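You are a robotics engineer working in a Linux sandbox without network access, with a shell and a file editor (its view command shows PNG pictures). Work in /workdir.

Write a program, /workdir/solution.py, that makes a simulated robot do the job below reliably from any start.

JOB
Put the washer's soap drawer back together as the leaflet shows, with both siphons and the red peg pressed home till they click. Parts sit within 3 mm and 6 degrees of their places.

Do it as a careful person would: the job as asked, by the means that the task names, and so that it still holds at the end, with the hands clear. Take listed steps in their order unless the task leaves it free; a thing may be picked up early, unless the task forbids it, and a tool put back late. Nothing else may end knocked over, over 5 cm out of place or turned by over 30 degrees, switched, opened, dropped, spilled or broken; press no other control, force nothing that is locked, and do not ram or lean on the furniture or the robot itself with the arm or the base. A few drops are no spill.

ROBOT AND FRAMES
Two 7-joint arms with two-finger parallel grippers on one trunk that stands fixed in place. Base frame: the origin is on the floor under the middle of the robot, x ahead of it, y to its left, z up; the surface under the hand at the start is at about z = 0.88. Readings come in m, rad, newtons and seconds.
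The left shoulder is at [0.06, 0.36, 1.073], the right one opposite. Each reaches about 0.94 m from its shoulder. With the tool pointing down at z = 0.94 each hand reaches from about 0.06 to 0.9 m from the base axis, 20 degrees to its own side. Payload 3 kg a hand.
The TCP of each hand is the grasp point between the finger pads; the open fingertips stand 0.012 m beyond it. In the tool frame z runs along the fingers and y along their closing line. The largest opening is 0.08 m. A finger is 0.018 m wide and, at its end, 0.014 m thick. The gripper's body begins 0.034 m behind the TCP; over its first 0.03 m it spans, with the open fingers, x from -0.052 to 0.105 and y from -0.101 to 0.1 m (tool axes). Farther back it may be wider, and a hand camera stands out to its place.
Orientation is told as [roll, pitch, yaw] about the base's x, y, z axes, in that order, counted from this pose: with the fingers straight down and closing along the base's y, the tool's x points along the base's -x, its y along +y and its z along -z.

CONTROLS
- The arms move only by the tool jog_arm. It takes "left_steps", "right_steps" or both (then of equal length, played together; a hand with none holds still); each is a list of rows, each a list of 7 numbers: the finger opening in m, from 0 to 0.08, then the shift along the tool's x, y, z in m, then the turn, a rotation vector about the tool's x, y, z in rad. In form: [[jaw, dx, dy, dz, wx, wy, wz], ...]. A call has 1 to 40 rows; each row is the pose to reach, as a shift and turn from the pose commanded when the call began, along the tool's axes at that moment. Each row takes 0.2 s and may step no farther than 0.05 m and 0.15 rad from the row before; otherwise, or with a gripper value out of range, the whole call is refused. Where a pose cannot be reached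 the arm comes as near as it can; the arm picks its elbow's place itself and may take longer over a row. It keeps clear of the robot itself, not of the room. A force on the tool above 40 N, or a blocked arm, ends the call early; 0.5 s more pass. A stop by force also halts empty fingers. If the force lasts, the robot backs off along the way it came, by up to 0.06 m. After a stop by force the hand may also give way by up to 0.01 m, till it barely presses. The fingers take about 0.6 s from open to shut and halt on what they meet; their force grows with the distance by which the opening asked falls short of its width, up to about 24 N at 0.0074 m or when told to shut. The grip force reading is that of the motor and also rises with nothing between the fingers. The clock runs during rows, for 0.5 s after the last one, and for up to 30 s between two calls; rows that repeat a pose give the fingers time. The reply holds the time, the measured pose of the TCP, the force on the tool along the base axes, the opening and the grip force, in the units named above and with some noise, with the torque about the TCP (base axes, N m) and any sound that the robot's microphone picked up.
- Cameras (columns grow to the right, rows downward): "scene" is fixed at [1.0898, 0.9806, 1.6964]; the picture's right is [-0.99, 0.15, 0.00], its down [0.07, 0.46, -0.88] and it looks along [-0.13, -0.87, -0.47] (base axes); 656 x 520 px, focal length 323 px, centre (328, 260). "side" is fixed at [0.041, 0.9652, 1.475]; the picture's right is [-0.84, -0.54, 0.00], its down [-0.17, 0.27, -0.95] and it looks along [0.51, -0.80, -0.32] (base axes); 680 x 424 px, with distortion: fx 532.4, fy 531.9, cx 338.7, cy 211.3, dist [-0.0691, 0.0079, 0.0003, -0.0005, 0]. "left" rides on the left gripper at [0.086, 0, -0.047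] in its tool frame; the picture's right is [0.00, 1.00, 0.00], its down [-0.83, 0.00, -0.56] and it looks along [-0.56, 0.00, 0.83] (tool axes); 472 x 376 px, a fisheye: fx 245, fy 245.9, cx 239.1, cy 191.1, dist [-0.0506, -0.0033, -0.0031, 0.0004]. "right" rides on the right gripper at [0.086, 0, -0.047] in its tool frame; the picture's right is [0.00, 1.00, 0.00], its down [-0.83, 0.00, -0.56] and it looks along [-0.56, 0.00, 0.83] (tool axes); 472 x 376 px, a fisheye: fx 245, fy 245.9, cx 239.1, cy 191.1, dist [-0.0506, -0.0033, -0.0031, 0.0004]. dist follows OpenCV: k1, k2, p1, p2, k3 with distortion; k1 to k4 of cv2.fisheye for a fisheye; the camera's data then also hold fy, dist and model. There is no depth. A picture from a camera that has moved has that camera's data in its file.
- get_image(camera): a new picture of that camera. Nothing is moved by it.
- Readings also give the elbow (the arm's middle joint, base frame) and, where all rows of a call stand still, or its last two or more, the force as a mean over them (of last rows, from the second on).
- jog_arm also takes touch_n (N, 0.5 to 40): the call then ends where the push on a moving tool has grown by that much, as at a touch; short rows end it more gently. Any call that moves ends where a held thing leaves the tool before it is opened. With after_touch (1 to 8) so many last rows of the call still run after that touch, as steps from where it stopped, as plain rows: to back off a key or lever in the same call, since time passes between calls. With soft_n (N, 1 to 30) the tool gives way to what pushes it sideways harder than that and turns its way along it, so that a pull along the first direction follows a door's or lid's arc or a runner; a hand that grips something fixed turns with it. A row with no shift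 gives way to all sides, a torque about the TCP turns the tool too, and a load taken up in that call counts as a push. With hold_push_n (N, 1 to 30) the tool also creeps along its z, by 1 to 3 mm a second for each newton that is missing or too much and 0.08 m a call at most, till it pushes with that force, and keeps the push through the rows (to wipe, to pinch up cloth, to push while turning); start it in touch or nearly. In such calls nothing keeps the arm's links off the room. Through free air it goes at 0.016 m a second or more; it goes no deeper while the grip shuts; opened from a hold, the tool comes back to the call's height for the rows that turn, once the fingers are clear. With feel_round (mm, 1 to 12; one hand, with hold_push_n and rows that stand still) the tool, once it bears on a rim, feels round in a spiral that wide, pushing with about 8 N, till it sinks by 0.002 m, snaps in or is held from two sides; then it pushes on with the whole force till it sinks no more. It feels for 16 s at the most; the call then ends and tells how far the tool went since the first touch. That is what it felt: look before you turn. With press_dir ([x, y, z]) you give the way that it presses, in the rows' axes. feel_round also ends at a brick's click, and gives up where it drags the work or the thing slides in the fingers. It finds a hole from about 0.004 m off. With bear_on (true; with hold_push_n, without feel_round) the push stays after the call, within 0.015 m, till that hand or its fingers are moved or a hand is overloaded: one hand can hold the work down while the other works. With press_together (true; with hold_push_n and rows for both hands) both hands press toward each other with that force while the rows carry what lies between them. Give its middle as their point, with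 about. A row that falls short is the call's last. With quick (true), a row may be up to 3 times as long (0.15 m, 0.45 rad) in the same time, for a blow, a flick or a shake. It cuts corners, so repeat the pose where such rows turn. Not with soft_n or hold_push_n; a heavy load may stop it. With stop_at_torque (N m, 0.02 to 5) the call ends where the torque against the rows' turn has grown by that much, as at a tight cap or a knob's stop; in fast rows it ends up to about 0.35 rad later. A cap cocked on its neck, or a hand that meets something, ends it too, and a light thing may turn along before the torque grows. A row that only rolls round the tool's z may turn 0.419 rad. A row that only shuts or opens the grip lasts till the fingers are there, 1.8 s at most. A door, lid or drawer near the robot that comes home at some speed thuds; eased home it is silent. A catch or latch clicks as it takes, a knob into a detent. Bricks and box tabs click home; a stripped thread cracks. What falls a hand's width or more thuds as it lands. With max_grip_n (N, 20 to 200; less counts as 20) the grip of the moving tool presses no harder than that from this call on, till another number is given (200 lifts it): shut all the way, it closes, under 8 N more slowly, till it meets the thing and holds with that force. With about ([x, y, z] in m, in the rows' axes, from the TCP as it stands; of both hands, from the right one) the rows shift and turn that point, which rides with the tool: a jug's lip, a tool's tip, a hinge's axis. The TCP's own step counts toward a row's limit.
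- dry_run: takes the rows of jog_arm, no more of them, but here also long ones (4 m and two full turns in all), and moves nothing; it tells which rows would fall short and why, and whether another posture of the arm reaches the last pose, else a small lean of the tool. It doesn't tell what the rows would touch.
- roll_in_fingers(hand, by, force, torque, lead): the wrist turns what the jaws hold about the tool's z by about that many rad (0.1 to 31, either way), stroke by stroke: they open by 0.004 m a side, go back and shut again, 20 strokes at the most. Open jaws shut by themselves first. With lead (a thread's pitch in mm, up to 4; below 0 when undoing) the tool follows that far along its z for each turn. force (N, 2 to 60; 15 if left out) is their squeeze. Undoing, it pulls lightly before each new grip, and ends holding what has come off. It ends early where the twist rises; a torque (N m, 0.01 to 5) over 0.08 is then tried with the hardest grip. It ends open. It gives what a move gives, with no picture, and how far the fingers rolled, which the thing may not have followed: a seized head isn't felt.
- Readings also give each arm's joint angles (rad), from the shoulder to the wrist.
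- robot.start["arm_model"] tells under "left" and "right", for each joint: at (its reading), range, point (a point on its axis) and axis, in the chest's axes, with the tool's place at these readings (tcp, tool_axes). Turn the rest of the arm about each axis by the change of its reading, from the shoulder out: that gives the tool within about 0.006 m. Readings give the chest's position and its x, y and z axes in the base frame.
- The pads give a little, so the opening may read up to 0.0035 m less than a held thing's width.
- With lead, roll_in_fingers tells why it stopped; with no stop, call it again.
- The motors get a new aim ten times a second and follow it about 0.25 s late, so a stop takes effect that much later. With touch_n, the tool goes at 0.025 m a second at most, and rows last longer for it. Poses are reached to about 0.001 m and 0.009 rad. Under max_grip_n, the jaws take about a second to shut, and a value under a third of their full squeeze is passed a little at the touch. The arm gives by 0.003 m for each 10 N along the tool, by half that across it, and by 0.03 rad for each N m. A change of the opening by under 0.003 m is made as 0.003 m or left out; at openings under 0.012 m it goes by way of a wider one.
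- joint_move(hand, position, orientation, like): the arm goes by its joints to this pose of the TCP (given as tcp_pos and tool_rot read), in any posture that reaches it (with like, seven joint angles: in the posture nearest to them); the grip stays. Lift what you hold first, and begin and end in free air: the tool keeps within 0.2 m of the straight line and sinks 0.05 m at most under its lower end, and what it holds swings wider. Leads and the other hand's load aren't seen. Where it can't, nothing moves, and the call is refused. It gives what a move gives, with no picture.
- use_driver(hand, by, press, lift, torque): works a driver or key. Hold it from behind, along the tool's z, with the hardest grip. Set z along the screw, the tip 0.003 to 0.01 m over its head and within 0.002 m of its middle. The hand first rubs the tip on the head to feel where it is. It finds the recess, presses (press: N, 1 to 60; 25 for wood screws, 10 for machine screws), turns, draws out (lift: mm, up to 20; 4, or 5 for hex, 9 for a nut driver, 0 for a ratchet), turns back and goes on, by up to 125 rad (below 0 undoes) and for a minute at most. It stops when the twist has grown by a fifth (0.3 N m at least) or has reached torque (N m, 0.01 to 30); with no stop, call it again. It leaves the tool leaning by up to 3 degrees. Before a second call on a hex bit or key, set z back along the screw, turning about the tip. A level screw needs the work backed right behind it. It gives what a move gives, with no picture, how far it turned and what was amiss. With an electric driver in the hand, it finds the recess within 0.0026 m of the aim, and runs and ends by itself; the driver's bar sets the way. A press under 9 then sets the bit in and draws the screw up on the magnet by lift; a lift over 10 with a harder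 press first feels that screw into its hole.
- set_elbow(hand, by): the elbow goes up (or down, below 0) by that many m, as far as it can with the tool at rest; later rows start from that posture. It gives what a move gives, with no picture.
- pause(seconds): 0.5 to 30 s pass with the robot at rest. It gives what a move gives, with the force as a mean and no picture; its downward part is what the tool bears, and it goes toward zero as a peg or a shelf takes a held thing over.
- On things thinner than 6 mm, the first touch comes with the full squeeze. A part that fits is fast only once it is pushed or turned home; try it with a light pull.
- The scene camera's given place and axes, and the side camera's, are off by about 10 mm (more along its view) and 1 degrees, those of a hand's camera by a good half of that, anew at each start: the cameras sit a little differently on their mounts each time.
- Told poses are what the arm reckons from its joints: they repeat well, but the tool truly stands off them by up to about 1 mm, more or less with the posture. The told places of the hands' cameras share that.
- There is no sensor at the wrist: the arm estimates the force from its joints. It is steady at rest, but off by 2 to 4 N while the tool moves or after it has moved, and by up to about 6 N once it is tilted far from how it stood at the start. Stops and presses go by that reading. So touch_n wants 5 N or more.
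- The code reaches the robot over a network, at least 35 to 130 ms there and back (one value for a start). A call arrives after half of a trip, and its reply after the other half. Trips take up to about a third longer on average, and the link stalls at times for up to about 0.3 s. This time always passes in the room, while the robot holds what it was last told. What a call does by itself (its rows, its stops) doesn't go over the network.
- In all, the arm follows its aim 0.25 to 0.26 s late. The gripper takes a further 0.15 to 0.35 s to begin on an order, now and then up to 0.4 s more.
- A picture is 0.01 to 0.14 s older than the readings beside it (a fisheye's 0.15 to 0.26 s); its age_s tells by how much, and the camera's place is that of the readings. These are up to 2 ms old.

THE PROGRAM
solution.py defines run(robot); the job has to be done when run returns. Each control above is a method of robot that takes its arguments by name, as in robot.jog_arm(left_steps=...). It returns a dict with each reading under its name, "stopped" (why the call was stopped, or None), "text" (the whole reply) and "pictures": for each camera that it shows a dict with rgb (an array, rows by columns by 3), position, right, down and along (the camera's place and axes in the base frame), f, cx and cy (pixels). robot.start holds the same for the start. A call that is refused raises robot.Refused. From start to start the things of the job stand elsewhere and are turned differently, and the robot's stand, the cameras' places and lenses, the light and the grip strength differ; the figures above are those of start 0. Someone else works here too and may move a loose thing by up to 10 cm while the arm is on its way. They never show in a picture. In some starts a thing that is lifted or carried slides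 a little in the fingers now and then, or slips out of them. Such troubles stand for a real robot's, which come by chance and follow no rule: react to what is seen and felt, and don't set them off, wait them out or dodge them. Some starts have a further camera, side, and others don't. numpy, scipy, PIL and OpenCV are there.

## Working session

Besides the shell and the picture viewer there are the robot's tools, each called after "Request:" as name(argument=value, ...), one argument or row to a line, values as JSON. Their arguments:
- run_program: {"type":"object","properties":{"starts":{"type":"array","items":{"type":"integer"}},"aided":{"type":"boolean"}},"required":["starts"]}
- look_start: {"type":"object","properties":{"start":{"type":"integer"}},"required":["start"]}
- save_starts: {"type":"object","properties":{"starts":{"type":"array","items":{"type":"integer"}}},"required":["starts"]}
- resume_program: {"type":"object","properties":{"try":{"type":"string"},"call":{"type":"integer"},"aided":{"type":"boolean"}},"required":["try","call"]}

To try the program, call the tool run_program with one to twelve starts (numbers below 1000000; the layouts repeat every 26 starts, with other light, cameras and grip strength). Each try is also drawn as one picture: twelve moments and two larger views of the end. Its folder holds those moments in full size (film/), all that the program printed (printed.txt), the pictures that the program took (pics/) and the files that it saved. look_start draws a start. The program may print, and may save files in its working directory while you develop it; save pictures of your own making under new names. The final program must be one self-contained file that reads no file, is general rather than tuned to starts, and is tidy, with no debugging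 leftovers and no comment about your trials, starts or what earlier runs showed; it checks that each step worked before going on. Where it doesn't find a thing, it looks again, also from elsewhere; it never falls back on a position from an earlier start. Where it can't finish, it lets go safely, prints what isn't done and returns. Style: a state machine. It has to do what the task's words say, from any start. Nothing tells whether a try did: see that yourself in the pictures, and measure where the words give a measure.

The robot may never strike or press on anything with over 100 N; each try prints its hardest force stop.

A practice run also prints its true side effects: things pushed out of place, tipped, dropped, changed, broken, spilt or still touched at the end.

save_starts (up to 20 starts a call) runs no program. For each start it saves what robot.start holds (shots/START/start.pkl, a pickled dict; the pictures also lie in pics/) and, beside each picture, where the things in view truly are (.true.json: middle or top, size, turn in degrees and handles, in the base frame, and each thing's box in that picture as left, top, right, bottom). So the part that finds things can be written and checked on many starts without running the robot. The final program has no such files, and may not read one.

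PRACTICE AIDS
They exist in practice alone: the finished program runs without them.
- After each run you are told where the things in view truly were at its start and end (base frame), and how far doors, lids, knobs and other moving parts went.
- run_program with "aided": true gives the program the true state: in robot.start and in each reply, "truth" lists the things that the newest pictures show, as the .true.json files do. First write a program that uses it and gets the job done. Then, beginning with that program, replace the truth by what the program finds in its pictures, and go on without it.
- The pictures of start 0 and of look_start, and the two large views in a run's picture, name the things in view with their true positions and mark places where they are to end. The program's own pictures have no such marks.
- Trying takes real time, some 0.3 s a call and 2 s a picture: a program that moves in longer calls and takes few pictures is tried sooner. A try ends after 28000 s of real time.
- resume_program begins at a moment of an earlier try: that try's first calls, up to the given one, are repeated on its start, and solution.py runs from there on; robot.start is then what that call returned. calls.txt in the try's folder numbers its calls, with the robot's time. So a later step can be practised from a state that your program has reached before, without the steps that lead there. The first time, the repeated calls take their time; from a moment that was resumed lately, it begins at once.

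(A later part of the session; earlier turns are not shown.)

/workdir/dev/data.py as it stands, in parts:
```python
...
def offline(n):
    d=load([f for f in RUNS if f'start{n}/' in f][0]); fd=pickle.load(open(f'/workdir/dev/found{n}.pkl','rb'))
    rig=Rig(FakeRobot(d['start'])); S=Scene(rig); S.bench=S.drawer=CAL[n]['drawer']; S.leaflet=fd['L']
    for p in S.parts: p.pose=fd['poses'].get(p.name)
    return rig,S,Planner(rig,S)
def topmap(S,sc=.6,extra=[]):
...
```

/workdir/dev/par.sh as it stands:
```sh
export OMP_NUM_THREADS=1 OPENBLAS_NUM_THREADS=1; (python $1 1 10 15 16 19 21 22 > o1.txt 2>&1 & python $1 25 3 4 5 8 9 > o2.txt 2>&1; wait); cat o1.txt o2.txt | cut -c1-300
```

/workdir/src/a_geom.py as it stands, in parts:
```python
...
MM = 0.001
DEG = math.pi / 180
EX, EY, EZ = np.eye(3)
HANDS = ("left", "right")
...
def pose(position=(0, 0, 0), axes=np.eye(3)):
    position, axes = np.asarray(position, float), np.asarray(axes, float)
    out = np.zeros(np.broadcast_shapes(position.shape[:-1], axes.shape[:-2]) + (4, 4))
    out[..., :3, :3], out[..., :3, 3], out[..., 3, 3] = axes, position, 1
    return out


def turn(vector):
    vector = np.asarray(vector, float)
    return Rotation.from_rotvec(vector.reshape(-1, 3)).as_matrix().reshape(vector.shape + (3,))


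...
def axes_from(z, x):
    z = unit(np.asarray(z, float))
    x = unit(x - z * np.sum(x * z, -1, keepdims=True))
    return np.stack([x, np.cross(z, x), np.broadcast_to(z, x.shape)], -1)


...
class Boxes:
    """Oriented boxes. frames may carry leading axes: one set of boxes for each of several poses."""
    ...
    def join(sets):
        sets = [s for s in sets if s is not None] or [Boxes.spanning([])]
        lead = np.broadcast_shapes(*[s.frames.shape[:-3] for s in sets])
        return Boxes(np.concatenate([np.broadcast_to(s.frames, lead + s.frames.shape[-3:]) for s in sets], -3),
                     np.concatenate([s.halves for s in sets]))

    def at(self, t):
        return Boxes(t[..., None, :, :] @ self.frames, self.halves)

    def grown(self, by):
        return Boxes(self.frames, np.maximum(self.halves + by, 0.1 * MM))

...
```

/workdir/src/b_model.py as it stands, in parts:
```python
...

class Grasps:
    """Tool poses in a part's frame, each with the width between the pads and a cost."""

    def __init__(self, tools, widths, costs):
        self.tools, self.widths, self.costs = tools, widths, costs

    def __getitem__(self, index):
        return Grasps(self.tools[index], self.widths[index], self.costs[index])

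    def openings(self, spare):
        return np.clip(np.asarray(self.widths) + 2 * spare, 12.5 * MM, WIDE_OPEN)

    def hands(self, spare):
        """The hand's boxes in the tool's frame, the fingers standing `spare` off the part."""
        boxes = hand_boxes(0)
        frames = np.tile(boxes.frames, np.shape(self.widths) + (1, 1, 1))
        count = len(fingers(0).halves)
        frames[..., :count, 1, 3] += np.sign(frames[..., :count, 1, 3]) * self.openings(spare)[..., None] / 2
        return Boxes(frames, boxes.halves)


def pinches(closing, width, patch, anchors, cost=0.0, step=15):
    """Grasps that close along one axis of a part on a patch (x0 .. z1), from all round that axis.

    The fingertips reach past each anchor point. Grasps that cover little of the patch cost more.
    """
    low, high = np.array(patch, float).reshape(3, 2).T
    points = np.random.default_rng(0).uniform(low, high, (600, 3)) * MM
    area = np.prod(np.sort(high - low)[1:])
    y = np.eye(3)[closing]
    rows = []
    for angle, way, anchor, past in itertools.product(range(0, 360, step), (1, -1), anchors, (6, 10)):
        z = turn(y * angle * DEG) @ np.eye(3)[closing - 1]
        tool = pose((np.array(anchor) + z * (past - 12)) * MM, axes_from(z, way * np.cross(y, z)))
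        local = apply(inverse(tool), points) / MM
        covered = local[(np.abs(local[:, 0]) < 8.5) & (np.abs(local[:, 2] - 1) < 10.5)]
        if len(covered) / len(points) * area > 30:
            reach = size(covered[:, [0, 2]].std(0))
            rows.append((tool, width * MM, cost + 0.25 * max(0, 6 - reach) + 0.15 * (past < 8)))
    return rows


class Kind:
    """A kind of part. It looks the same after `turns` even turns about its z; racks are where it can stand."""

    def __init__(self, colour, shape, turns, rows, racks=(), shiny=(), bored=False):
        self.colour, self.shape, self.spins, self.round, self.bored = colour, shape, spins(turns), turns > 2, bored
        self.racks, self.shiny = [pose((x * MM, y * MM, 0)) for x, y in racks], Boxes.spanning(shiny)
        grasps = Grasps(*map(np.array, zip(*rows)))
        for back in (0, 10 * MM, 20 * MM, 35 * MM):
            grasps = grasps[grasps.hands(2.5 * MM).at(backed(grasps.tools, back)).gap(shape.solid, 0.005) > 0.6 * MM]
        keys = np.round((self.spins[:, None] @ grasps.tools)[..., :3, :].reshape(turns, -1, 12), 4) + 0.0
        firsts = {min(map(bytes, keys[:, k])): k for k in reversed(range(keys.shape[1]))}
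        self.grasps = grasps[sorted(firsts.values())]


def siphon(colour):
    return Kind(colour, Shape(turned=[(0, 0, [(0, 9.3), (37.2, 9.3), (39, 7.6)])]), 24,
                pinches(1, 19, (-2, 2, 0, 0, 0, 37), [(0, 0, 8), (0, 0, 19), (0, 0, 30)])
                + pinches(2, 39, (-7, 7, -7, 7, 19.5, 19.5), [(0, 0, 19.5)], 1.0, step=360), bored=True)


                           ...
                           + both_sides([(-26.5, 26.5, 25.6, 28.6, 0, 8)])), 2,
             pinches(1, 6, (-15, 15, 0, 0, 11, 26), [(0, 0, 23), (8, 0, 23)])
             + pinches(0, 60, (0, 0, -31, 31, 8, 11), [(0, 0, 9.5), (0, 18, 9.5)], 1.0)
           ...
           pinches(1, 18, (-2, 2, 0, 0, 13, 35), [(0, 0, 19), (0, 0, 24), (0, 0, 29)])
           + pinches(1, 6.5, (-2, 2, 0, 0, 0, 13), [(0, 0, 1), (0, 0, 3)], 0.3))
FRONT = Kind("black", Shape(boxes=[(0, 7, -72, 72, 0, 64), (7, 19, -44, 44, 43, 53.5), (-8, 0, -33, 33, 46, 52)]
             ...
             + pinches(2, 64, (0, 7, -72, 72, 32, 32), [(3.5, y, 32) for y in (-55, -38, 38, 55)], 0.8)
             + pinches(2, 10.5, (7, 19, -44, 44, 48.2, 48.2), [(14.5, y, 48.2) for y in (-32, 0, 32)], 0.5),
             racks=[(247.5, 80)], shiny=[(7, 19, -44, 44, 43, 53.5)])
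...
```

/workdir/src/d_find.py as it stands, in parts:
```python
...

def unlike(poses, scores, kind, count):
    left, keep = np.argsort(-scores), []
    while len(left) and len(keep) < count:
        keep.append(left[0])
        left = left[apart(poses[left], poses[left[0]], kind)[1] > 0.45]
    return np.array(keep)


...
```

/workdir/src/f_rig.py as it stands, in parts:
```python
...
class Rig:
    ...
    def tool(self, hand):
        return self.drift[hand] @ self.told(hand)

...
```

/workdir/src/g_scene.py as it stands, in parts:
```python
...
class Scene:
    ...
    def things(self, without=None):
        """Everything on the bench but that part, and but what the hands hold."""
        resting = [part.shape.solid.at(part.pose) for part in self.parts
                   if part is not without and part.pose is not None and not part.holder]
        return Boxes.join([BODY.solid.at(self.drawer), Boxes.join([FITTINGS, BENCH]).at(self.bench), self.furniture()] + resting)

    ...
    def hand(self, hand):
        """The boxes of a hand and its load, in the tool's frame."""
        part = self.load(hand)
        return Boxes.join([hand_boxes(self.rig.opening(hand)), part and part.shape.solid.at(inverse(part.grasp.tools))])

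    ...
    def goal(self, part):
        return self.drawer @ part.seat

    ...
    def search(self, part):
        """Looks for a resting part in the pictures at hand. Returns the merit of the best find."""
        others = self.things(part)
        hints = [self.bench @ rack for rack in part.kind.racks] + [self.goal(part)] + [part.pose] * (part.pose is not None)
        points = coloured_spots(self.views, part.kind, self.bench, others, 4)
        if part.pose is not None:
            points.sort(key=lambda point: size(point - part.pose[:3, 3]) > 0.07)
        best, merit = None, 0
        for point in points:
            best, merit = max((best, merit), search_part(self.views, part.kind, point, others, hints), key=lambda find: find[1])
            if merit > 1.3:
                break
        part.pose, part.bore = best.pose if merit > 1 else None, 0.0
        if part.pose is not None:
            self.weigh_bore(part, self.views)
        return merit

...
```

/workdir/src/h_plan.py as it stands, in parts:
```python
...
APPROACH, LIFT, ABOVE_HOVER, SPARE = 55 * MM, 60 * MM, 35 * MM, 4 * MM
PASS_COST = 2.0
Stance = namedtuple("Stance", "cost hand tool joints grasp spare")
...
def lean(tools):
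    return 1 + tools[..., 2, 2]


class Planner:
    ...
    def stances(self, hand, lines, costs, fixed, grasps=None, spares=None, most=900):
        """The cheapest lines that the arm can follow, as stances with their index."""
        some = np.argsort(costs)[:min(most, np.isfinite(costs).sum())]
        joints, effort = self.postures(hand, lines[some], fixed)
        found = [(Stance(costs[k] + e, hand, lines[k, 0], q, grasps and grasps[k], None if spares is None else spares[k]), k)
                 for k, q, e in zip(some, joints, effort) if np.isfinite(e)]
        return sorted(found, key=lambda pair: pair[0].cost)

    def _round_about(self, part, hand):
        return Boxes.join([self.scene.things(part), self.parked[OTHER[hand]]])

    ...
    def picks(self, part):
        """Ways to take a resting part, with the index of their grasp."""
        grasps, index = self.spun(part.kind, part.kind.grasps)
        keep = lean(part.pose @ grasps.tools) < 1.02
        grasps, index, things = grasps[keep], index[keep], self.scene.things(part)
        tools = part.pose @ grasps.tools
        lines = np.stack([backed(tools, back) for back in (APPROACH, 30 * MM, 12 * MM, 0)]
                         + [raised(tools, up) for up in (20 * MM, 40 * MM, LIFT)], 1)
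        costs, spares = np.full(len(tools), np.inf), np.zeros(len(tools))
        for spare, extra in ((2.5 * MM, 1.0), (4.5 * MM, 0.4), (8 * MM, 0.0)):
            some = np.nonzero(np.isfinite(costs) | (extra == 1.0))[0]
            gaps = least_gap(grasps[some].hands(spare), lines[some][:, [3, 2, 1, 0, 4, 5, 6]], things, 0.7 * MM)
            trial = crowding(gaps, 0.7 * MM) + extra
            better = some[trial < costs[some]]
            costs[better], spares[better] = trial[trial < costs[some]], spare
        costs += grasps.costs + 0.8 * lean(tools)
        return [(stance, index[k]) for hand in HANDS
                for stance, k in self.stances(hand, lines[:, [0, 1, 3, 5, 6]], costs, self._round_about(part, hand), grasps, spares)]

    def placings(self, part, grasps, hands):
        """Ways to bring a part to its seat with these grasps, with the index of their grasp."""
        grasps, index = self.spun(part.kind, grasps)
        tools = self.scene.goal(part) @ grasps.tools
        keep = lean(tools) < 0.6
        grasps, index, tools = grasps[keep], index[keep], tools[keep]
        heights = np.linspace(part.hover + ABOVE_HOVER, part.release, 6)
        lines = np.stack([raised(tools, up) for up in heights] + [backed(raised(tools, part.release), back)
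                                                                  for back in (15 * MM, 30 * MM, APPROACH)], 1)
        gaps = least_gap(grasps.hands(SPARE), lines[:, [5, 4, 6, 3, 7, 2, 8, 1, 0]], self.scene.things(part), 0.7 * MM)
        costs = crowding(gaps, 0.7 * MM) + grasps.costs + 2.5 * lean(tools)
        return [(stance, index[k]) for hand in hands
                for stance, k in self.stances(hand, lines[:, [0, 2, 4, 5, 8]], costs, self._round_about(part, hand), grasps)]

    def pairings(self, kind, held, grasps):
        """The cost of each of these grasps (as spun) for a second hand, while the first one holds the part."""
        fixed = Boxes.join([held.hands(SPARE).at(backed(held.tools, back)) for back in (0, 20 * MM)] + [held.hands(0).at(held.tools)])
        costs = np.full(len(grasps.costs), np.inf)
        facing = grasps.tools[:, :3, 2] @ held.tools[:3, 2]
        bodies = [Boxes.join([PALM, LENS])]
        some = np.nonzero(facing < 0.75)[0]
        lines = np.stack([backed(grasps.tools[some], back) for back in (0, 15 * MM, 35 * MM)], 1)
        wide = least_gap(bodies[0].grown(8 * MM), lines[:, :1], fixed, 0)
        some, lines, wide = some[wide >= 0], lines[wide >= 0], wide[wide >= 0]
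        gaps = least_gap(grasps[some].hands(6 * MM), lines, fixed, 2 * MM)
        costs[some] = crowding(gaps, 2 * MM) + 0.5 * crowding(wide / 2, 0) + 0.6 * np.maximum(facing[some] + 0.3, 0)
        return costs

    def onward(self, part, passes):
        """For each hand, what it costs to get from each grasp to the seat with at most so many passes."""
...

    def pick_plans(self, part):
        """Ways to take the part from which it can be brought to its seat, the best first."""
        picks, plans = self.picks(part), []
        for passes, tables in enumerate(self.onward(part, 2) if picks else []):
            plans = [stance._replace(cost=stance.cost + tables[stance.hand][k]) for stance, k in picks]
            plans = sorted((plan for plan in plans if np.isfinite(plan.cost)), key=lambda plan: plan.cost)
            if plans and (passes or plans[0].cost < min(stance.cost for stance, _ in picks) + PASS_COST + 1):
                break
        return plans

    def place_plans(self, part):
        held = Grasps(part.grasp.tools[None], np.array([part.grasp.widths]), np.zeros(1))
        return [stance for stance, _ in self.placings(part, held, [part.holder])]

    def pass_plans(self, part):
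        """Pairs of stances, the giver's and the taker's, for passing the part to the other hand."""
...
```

View /workdir/v/a.png

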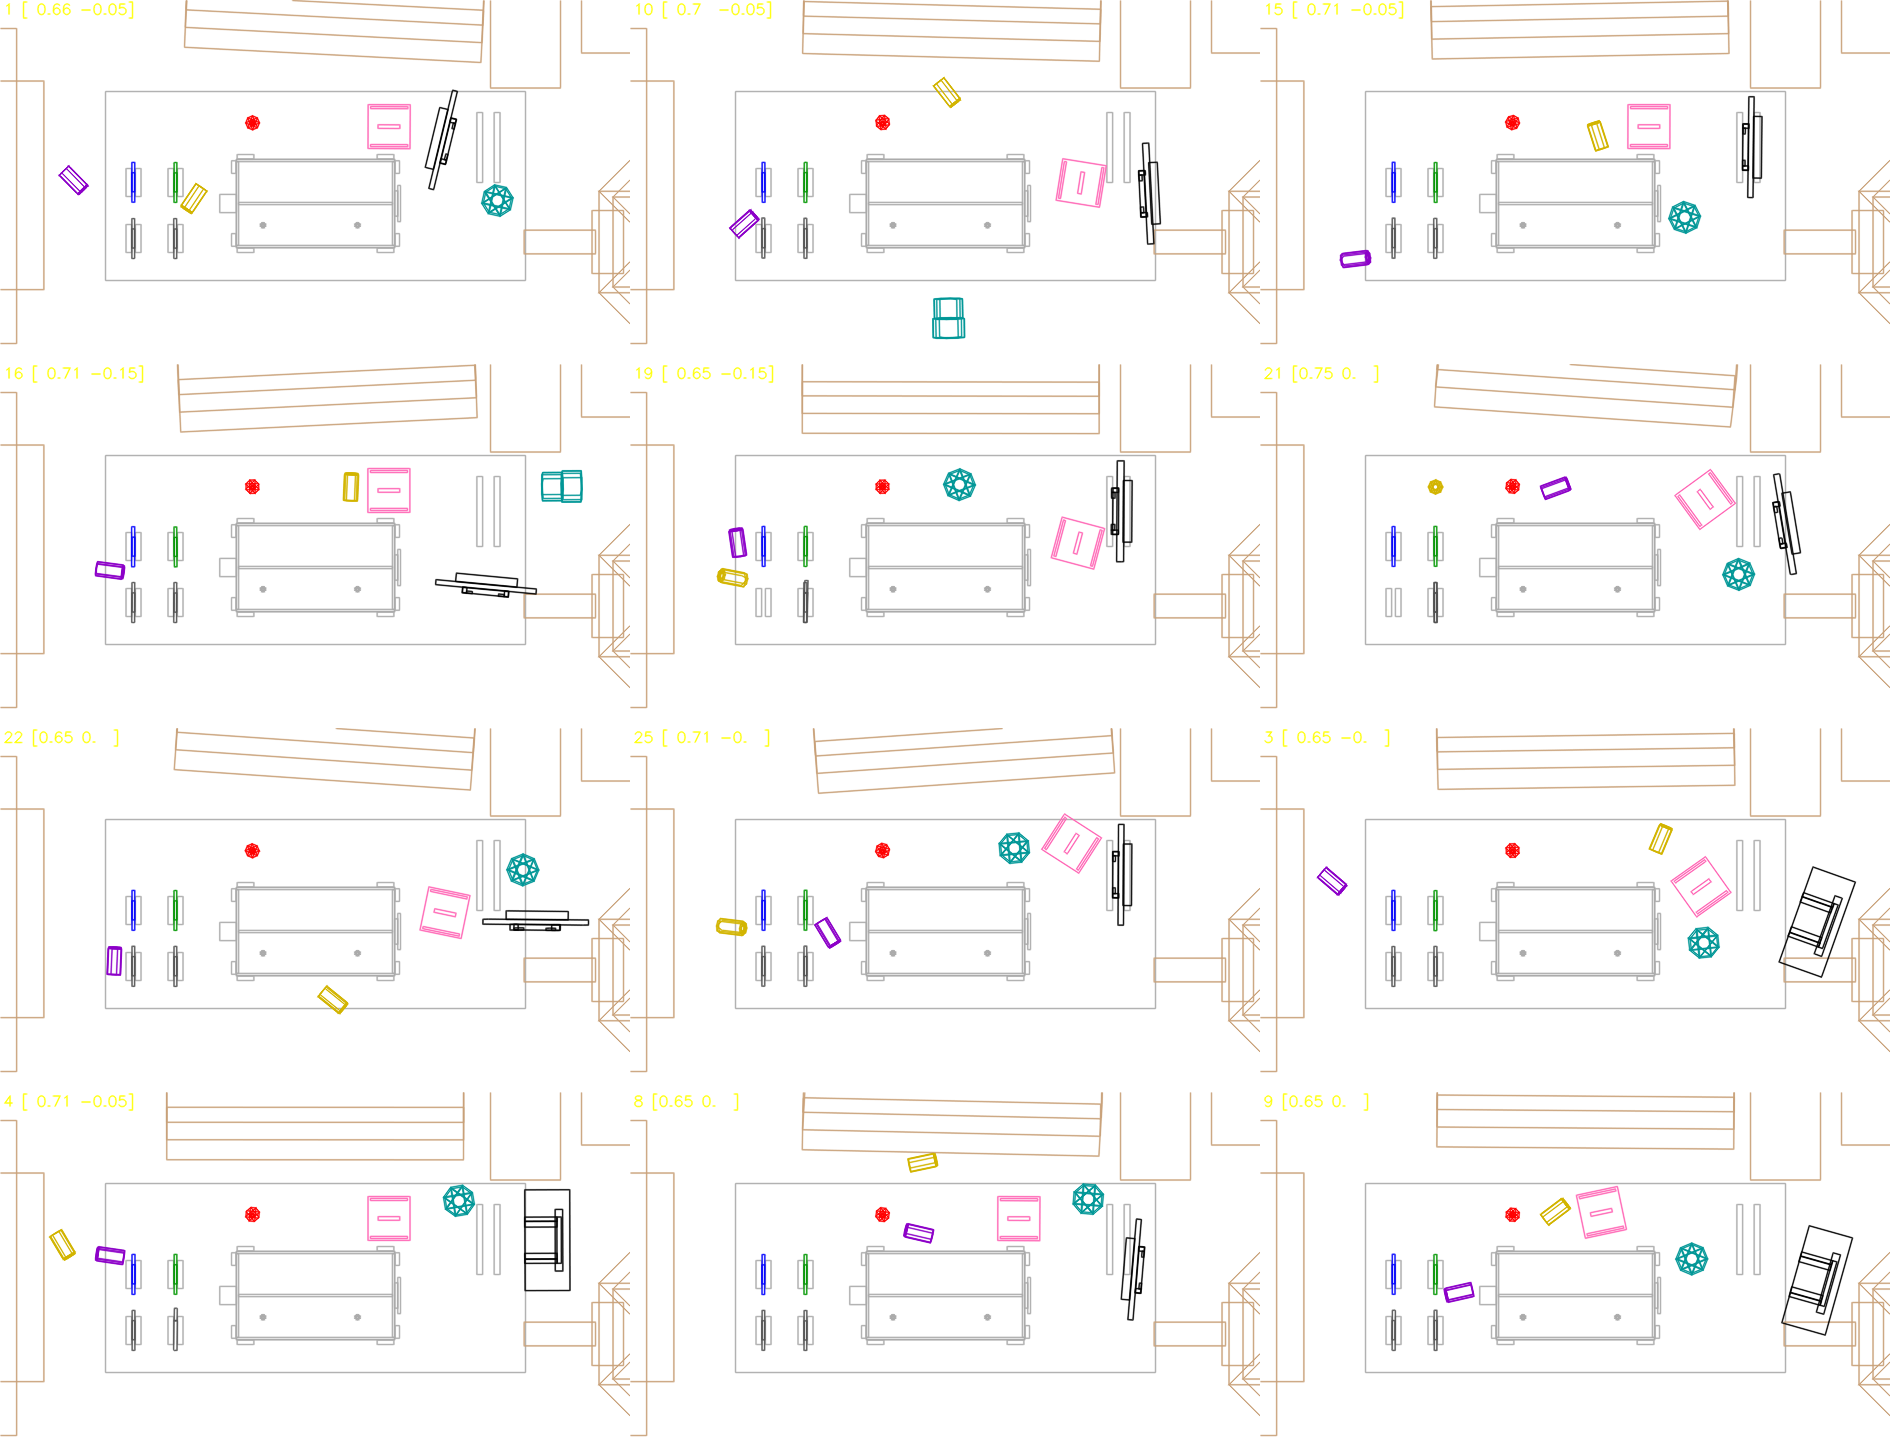

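```bash
cd /workdir; python - <<'E'
s=open('src/b_model.py').read()
s=s.replace("anchors, (6, 10)):","anchors, (3, 6, 10)):").replace("0.15 * (past < 8)))","0.15 * (past < 8) + 0.3 * (past < 5)))")
s=s.replace('''class Kind:''','''def skewed(middle, length, radius):
    """Grasps aslant a lying cylinder. They hold it in no certain way, but do to fetch it out of a corner."""
    rows = []
    for angle, tilt, way, past in itertools.product((15, 30, 45, 60, 75, 105, 120, 135, 150, 165), range(-30, 31, 15), (1, -1), (3, 6)):
        y = turn(EX * angle * DEG) @ EZ
        z = turn(y * tilt * DEG) @ EX
        width = length * abs(y[2]) + 2 * radius * abs(y[1])
        rows.append((pose((middle * EZ + z * (past - 12)) * MM, axes_from(z, way * np.cross(y, z))), width * MM, UNSURE + 0.5 * (past < 5)))
    return rows


class Kind:''')
s=s.replace('''class Grasps:
    """Tool poses in a part's frame, each with the width between the pads and a cost."""
''','''UNSURE = 5.0


class Grasps:
    """Tool poses in a part's frame, each with the width between the pads and a cost (from UNSURE on: no firm hold)."""
''')
s=s.replace("[(0, 0, 19.5)], 1.0, step=360), bored=True)","[(0, 0, 19.5)], 1.0, step=360) + skewed(19.5, 39, 9.5), bored=True)")
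s=s.replace("[(0, 0, 1), (0, 0, 3)], 0.3))","[(0, 0, 1), (0, 0, 3)], 0.3) + skewed(21, 35, 9))")
s=s.replace("[(0, 0, 23), (8, 0, 23)]","[(0, 0, 23), (9, 0, 23)]")
s=s.replace('''             + pinches(2, 10.5,''','''             + pinches(1, 66, (-8, 0, 0, 0, 0, 52), [(-7, 0, 18), (-7, 0, 36)], 0.3)
             + pinches(2, 10.5,''').replace("[(14.5, y, 48.2) for","[(16, y, 48.2) for")
open('src/b_model.py','w').write(s)

s=open('src/g_scene.py').read()
s=s.replace('''        others = self.things(part)
        hints =''','''        twins = [twin.shape.solid.grown(3 * MM).at(twin.pose) for twin in self.parts
                 if twin.kind is part.kind and twin is not part and twin.pose is not None]
        others = Boxes.join([self.things(part)] + twins)
        hints =''')
s=s.replace('''        part.pose, part.bore = best.pose if merit > 1 else None, 0.0
''','''        part.pose, part.bore = levelled(best.pose, part.kind) if merit > 1 else None, 0.0
''')
open('src/g_scene.py','w').write(s)
s=open('src/d_find.py').read()
s=s.replace('''def unlike(''','''def levelled(t, kind):
    """The same pose, but a round part spun so that its y is level."""
    return pose(t[:3, 3], axes_from(t[:3, 2], EZ + 0.01 * EX)) if kind.round else t


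def unlike(''')
open('src/d_find.py','w').write(s)

s=open('src/h_plan.py').read()
a=s.index('    def pick_plans'); b=s.index('    def place_plans')
s=s[:a]+'''    def pick_plans(self, part):
        """Ways to take the part, the best first. Those that lead no farther than to a free place cost FETCH_COST more."""
        picks, plans = self.picks(part), []
        for passes, tables in enumerate(self.onward(part, 2) if picks else []):
            plans = sorted((stance._replace(cost=stance.cost + min(tables[stance.hand][k], FETCH_COST)) for stance, k in picks),
                           key=lambda plan: plan.cost)
            if plans[0].cost < picks[0][0].cost + (passes + 1) * PASS_COST + 1:
                break
        return plans

'''+s[b:]
s=s.replace("PASS_COST = 2.0","PASS_COST, FETCH_COST = 2.0, 8.0")
s=s.replace('''        return [(stance, index[k]) for hand in HANDS
                for stance, k in self.stances(hand, lines[:, [0, 1, 3, 5, 6]], costs, self._round_about(part, hand), grasps, spares)]
''','''        found = [(stance, index[k]) for hand in HANDS
                 for stance, k in self.stances(hand, lines[:, [0, 1, 3, 5, 6]], costs, self._round_about(part, hand), grasps, spares)]
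        return sorted(found, key=lambda pair: pair[0].cost)
''')
s=s.replace("        keep = lean(tools) < 0.6\n","        keep = (lean(tools) < 0.6) & (grasps.costs < UNSURE)\n")
s=s.replace("        some = np.nonzero(facing < 0.75)[0]\n","        some = np.nonzero((facing < 0.75) & (grasps.costs < UNSURE))[0]\n")
open('src/h_plan.py','w').write(s)
s=open('dev/data.py').read()
s=s.replace("    for p in S.parts: p.pose=fd['poses'].get(p.name)\n","""    for p in S.parts: p.pose=levelled(fd['poses'].get(p.name),p.kind)
    for p,r in zip(S.parts[2:6],(0,1,2,3)): p.pose=S.bench@p.kind.racks[r]
""")
open('dev/data.py','w').write(s)
E
cd dev; cat > t_plan.py <<'E'
exec(open('data.py').read())
for n in map(int,sys.argv[1:]):
    rig,S,PL=offline(n); o=[]; T0=time.time()
    for p in S.parts:
        t0=time.time(); plans=PL.pick_plans(p); s=p.kind.colour[:3]+' '
        if not plans: s+=f'NOPICK'
        else:
            b=plans[0]; s+=f'{b.hand[0]}{b.cost:.1f}/{math.acos(1-lean(b.tool))/DEG:.0f}'; p.holder,p.grasp=b.hand,b.grasp
            for k in range(3*(b.grasp.costs<UNSURE)):
                pl=PL.place_plans(p)
                if pl: s+=f'>{math.acos(min(1,1-lean(pl[0].tool)))/DEG:.0f}'; break
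                m=next(PL.pass_plans(p),None)
                if m is None: s+=' NOPASS'; break
                s+=f'~{m[0].tool[2,3]:.2f}'; p.holder,p.grasp=m[1].hand,m[1].grasp
            p.holder=None
        p.pose=S.goal(p); o.append(s+(f' t{time.time()-t0:.0f}' if time.time()-t0>8 else ''))
    print(n,' | '.join(o),f't{time.time()-T0:.0f}',flush=True)
E
bash par.sh t_plan.py
```

```text
1 pur NOPICK | yel NOPICK | gre l0.1/0>0 | gre l0.2/15>15 | gre l0.1/0>0 | blu l0.1/0>0 | tea r3.6/15>15 | pin r0.9/14>15 | red l3.4/1~1.08>0 t12 | bla r0.8/0>0 t23
10 pur l14.7/3 | yel r7.3/16~0.97~1.01>0 t13 | gre l0.1/0>0 | gre l0.3/15>15 | gre l0.1/0>0 | blu l0.2/0>0 | tea l3.8/33~0.96>0 | pin r2.0/1>0 | red l5.1/19~1.00>0 t10 | bla NOPICK t39
15 pur l10.1/2~0.95~1.03>0 t12 | yel r8.7/1 NOPASS t10 | gre l0.1/0>0 | gre l0.3/15>15 | gre l0.1/0>0 | blu l0.2/0>0 | tea r2.1/0>0 | pin r0.8/15>15 | red l5.0/17~1.06>0 t8 | bla r3.1/0>0 t37
16 pur NOPICK | yel r11.1/2~1.03>30 t10 | gre r0.1/0>0 | gre r0.1/0>0 | gre r0.2/0>0 | blu r0.3/15>15 | tea r10.7/19 NOPASS | pin r0.8/15>15 | red r5.0/18~1.03>0 t8 | bla r1.7/15>15 t28
19 pur r14.3/5 | yel r4.0/1~1.00>15 t10 | gre r0.1/0>0 | gre r0.1/0>0 | gre r0.1/0>0 | blu r0.1/0>0 | tea r2.1/0>0 | pin r1.9/0>0 | red r3.4/2~1.04>0 t9 | bla r1.5/15>15 t31
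21 pur NOPICK | yel r8.3/15 NOPASS t13 | gre r8.8/0 NOPASS | gre r8.1/0 NOPASS | gre r0.7/0>0 | blu r1.2/0>0 | tea l2.6/0>0 | pin l8.6/14 NOPASS | red r9.5/18 NOPASS t12 | bla l0.7/2>0 t38
22 pur l10.9/1~0.97>30 t9 | yel l3.2/45>45 | gre l0.1/0>0 | gre l0.1/0>0 | gre l0.1/0>0 | blu l0.1/0>0 | tea r3.1/15>15 | pin r0.3/0>0 | red l3.4/2~1.07>0 t11 | bla r5.7/53~1.03>15 t32
25 pur l13.5/1 | yel l4.0/1>60 | gre l0.1/0>0 | gre l0.2/15>15 | gre l0.1/0>0 | blu l0.1/0>0 | tea r3.1/15>15 | pin r2.3/1>0 | red l4.0/4~1.02>15 t12 | bla l7.6/60~1.00>15 t35
3 pur l14.3/14 | yel r8.7/2 NOPASS t9 | gre l0.1/0>0 | gre l0.1/0>0 | gre l0.1/0>0 | blu l0.1/0>0 | tea r2.1/1>0 | pin r0.1/0>0 | red l3.5/3~1.02>0 t10 | bla NOPICK t35
4 pur l5.5/1~0.95>15 t9 | yel l14.3/32 | gre l0.1/0>0 | gre l0.3/15>15 | gre l0.1/0>0 | blu l0.2/0>0 | tea r2.3/0>0 | pin r2.2/0>0 | red l5.5/17~1.00>0 t9 | bla NOPICK t31
5 pur l5.6/0~0.99>15 | yel l0.6/16>15 | gre r0.1/0>0 | gre r0.2/0>0 | gre l0.1/0>0 | blu r0.6/30>30 | tea r2.2/0>0 | pin r2.1/30>30 | red r5.0/18~1.04>0 t8 | bla r3.3/2>0 t24
8 pur l10.6/3~0.99>30 t8 | yel NOPICK | gre l0.1/0>0 | gre l0.1/0>0 | gre l0.1/0>0 | blu l0.1/0>0 | tea r2.2/0>0 | pin r0.8/14>15 | red l3.5/3~1.07>0 t10 | bla r2.4/15>15 t26
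9 pur r5.0/1~0.97>15 t8 | yel l8.8/3 NOPASS t9 | gre l0.1/0>0 | gre l0.1/0>0 | gre l0.1/0>0 | blu l0.1/0>0 | tea r2.1/0>0 | pin r1.9/0>0 | red l3.4/1~1.07>0 t11 | bla NOPICK t36
```

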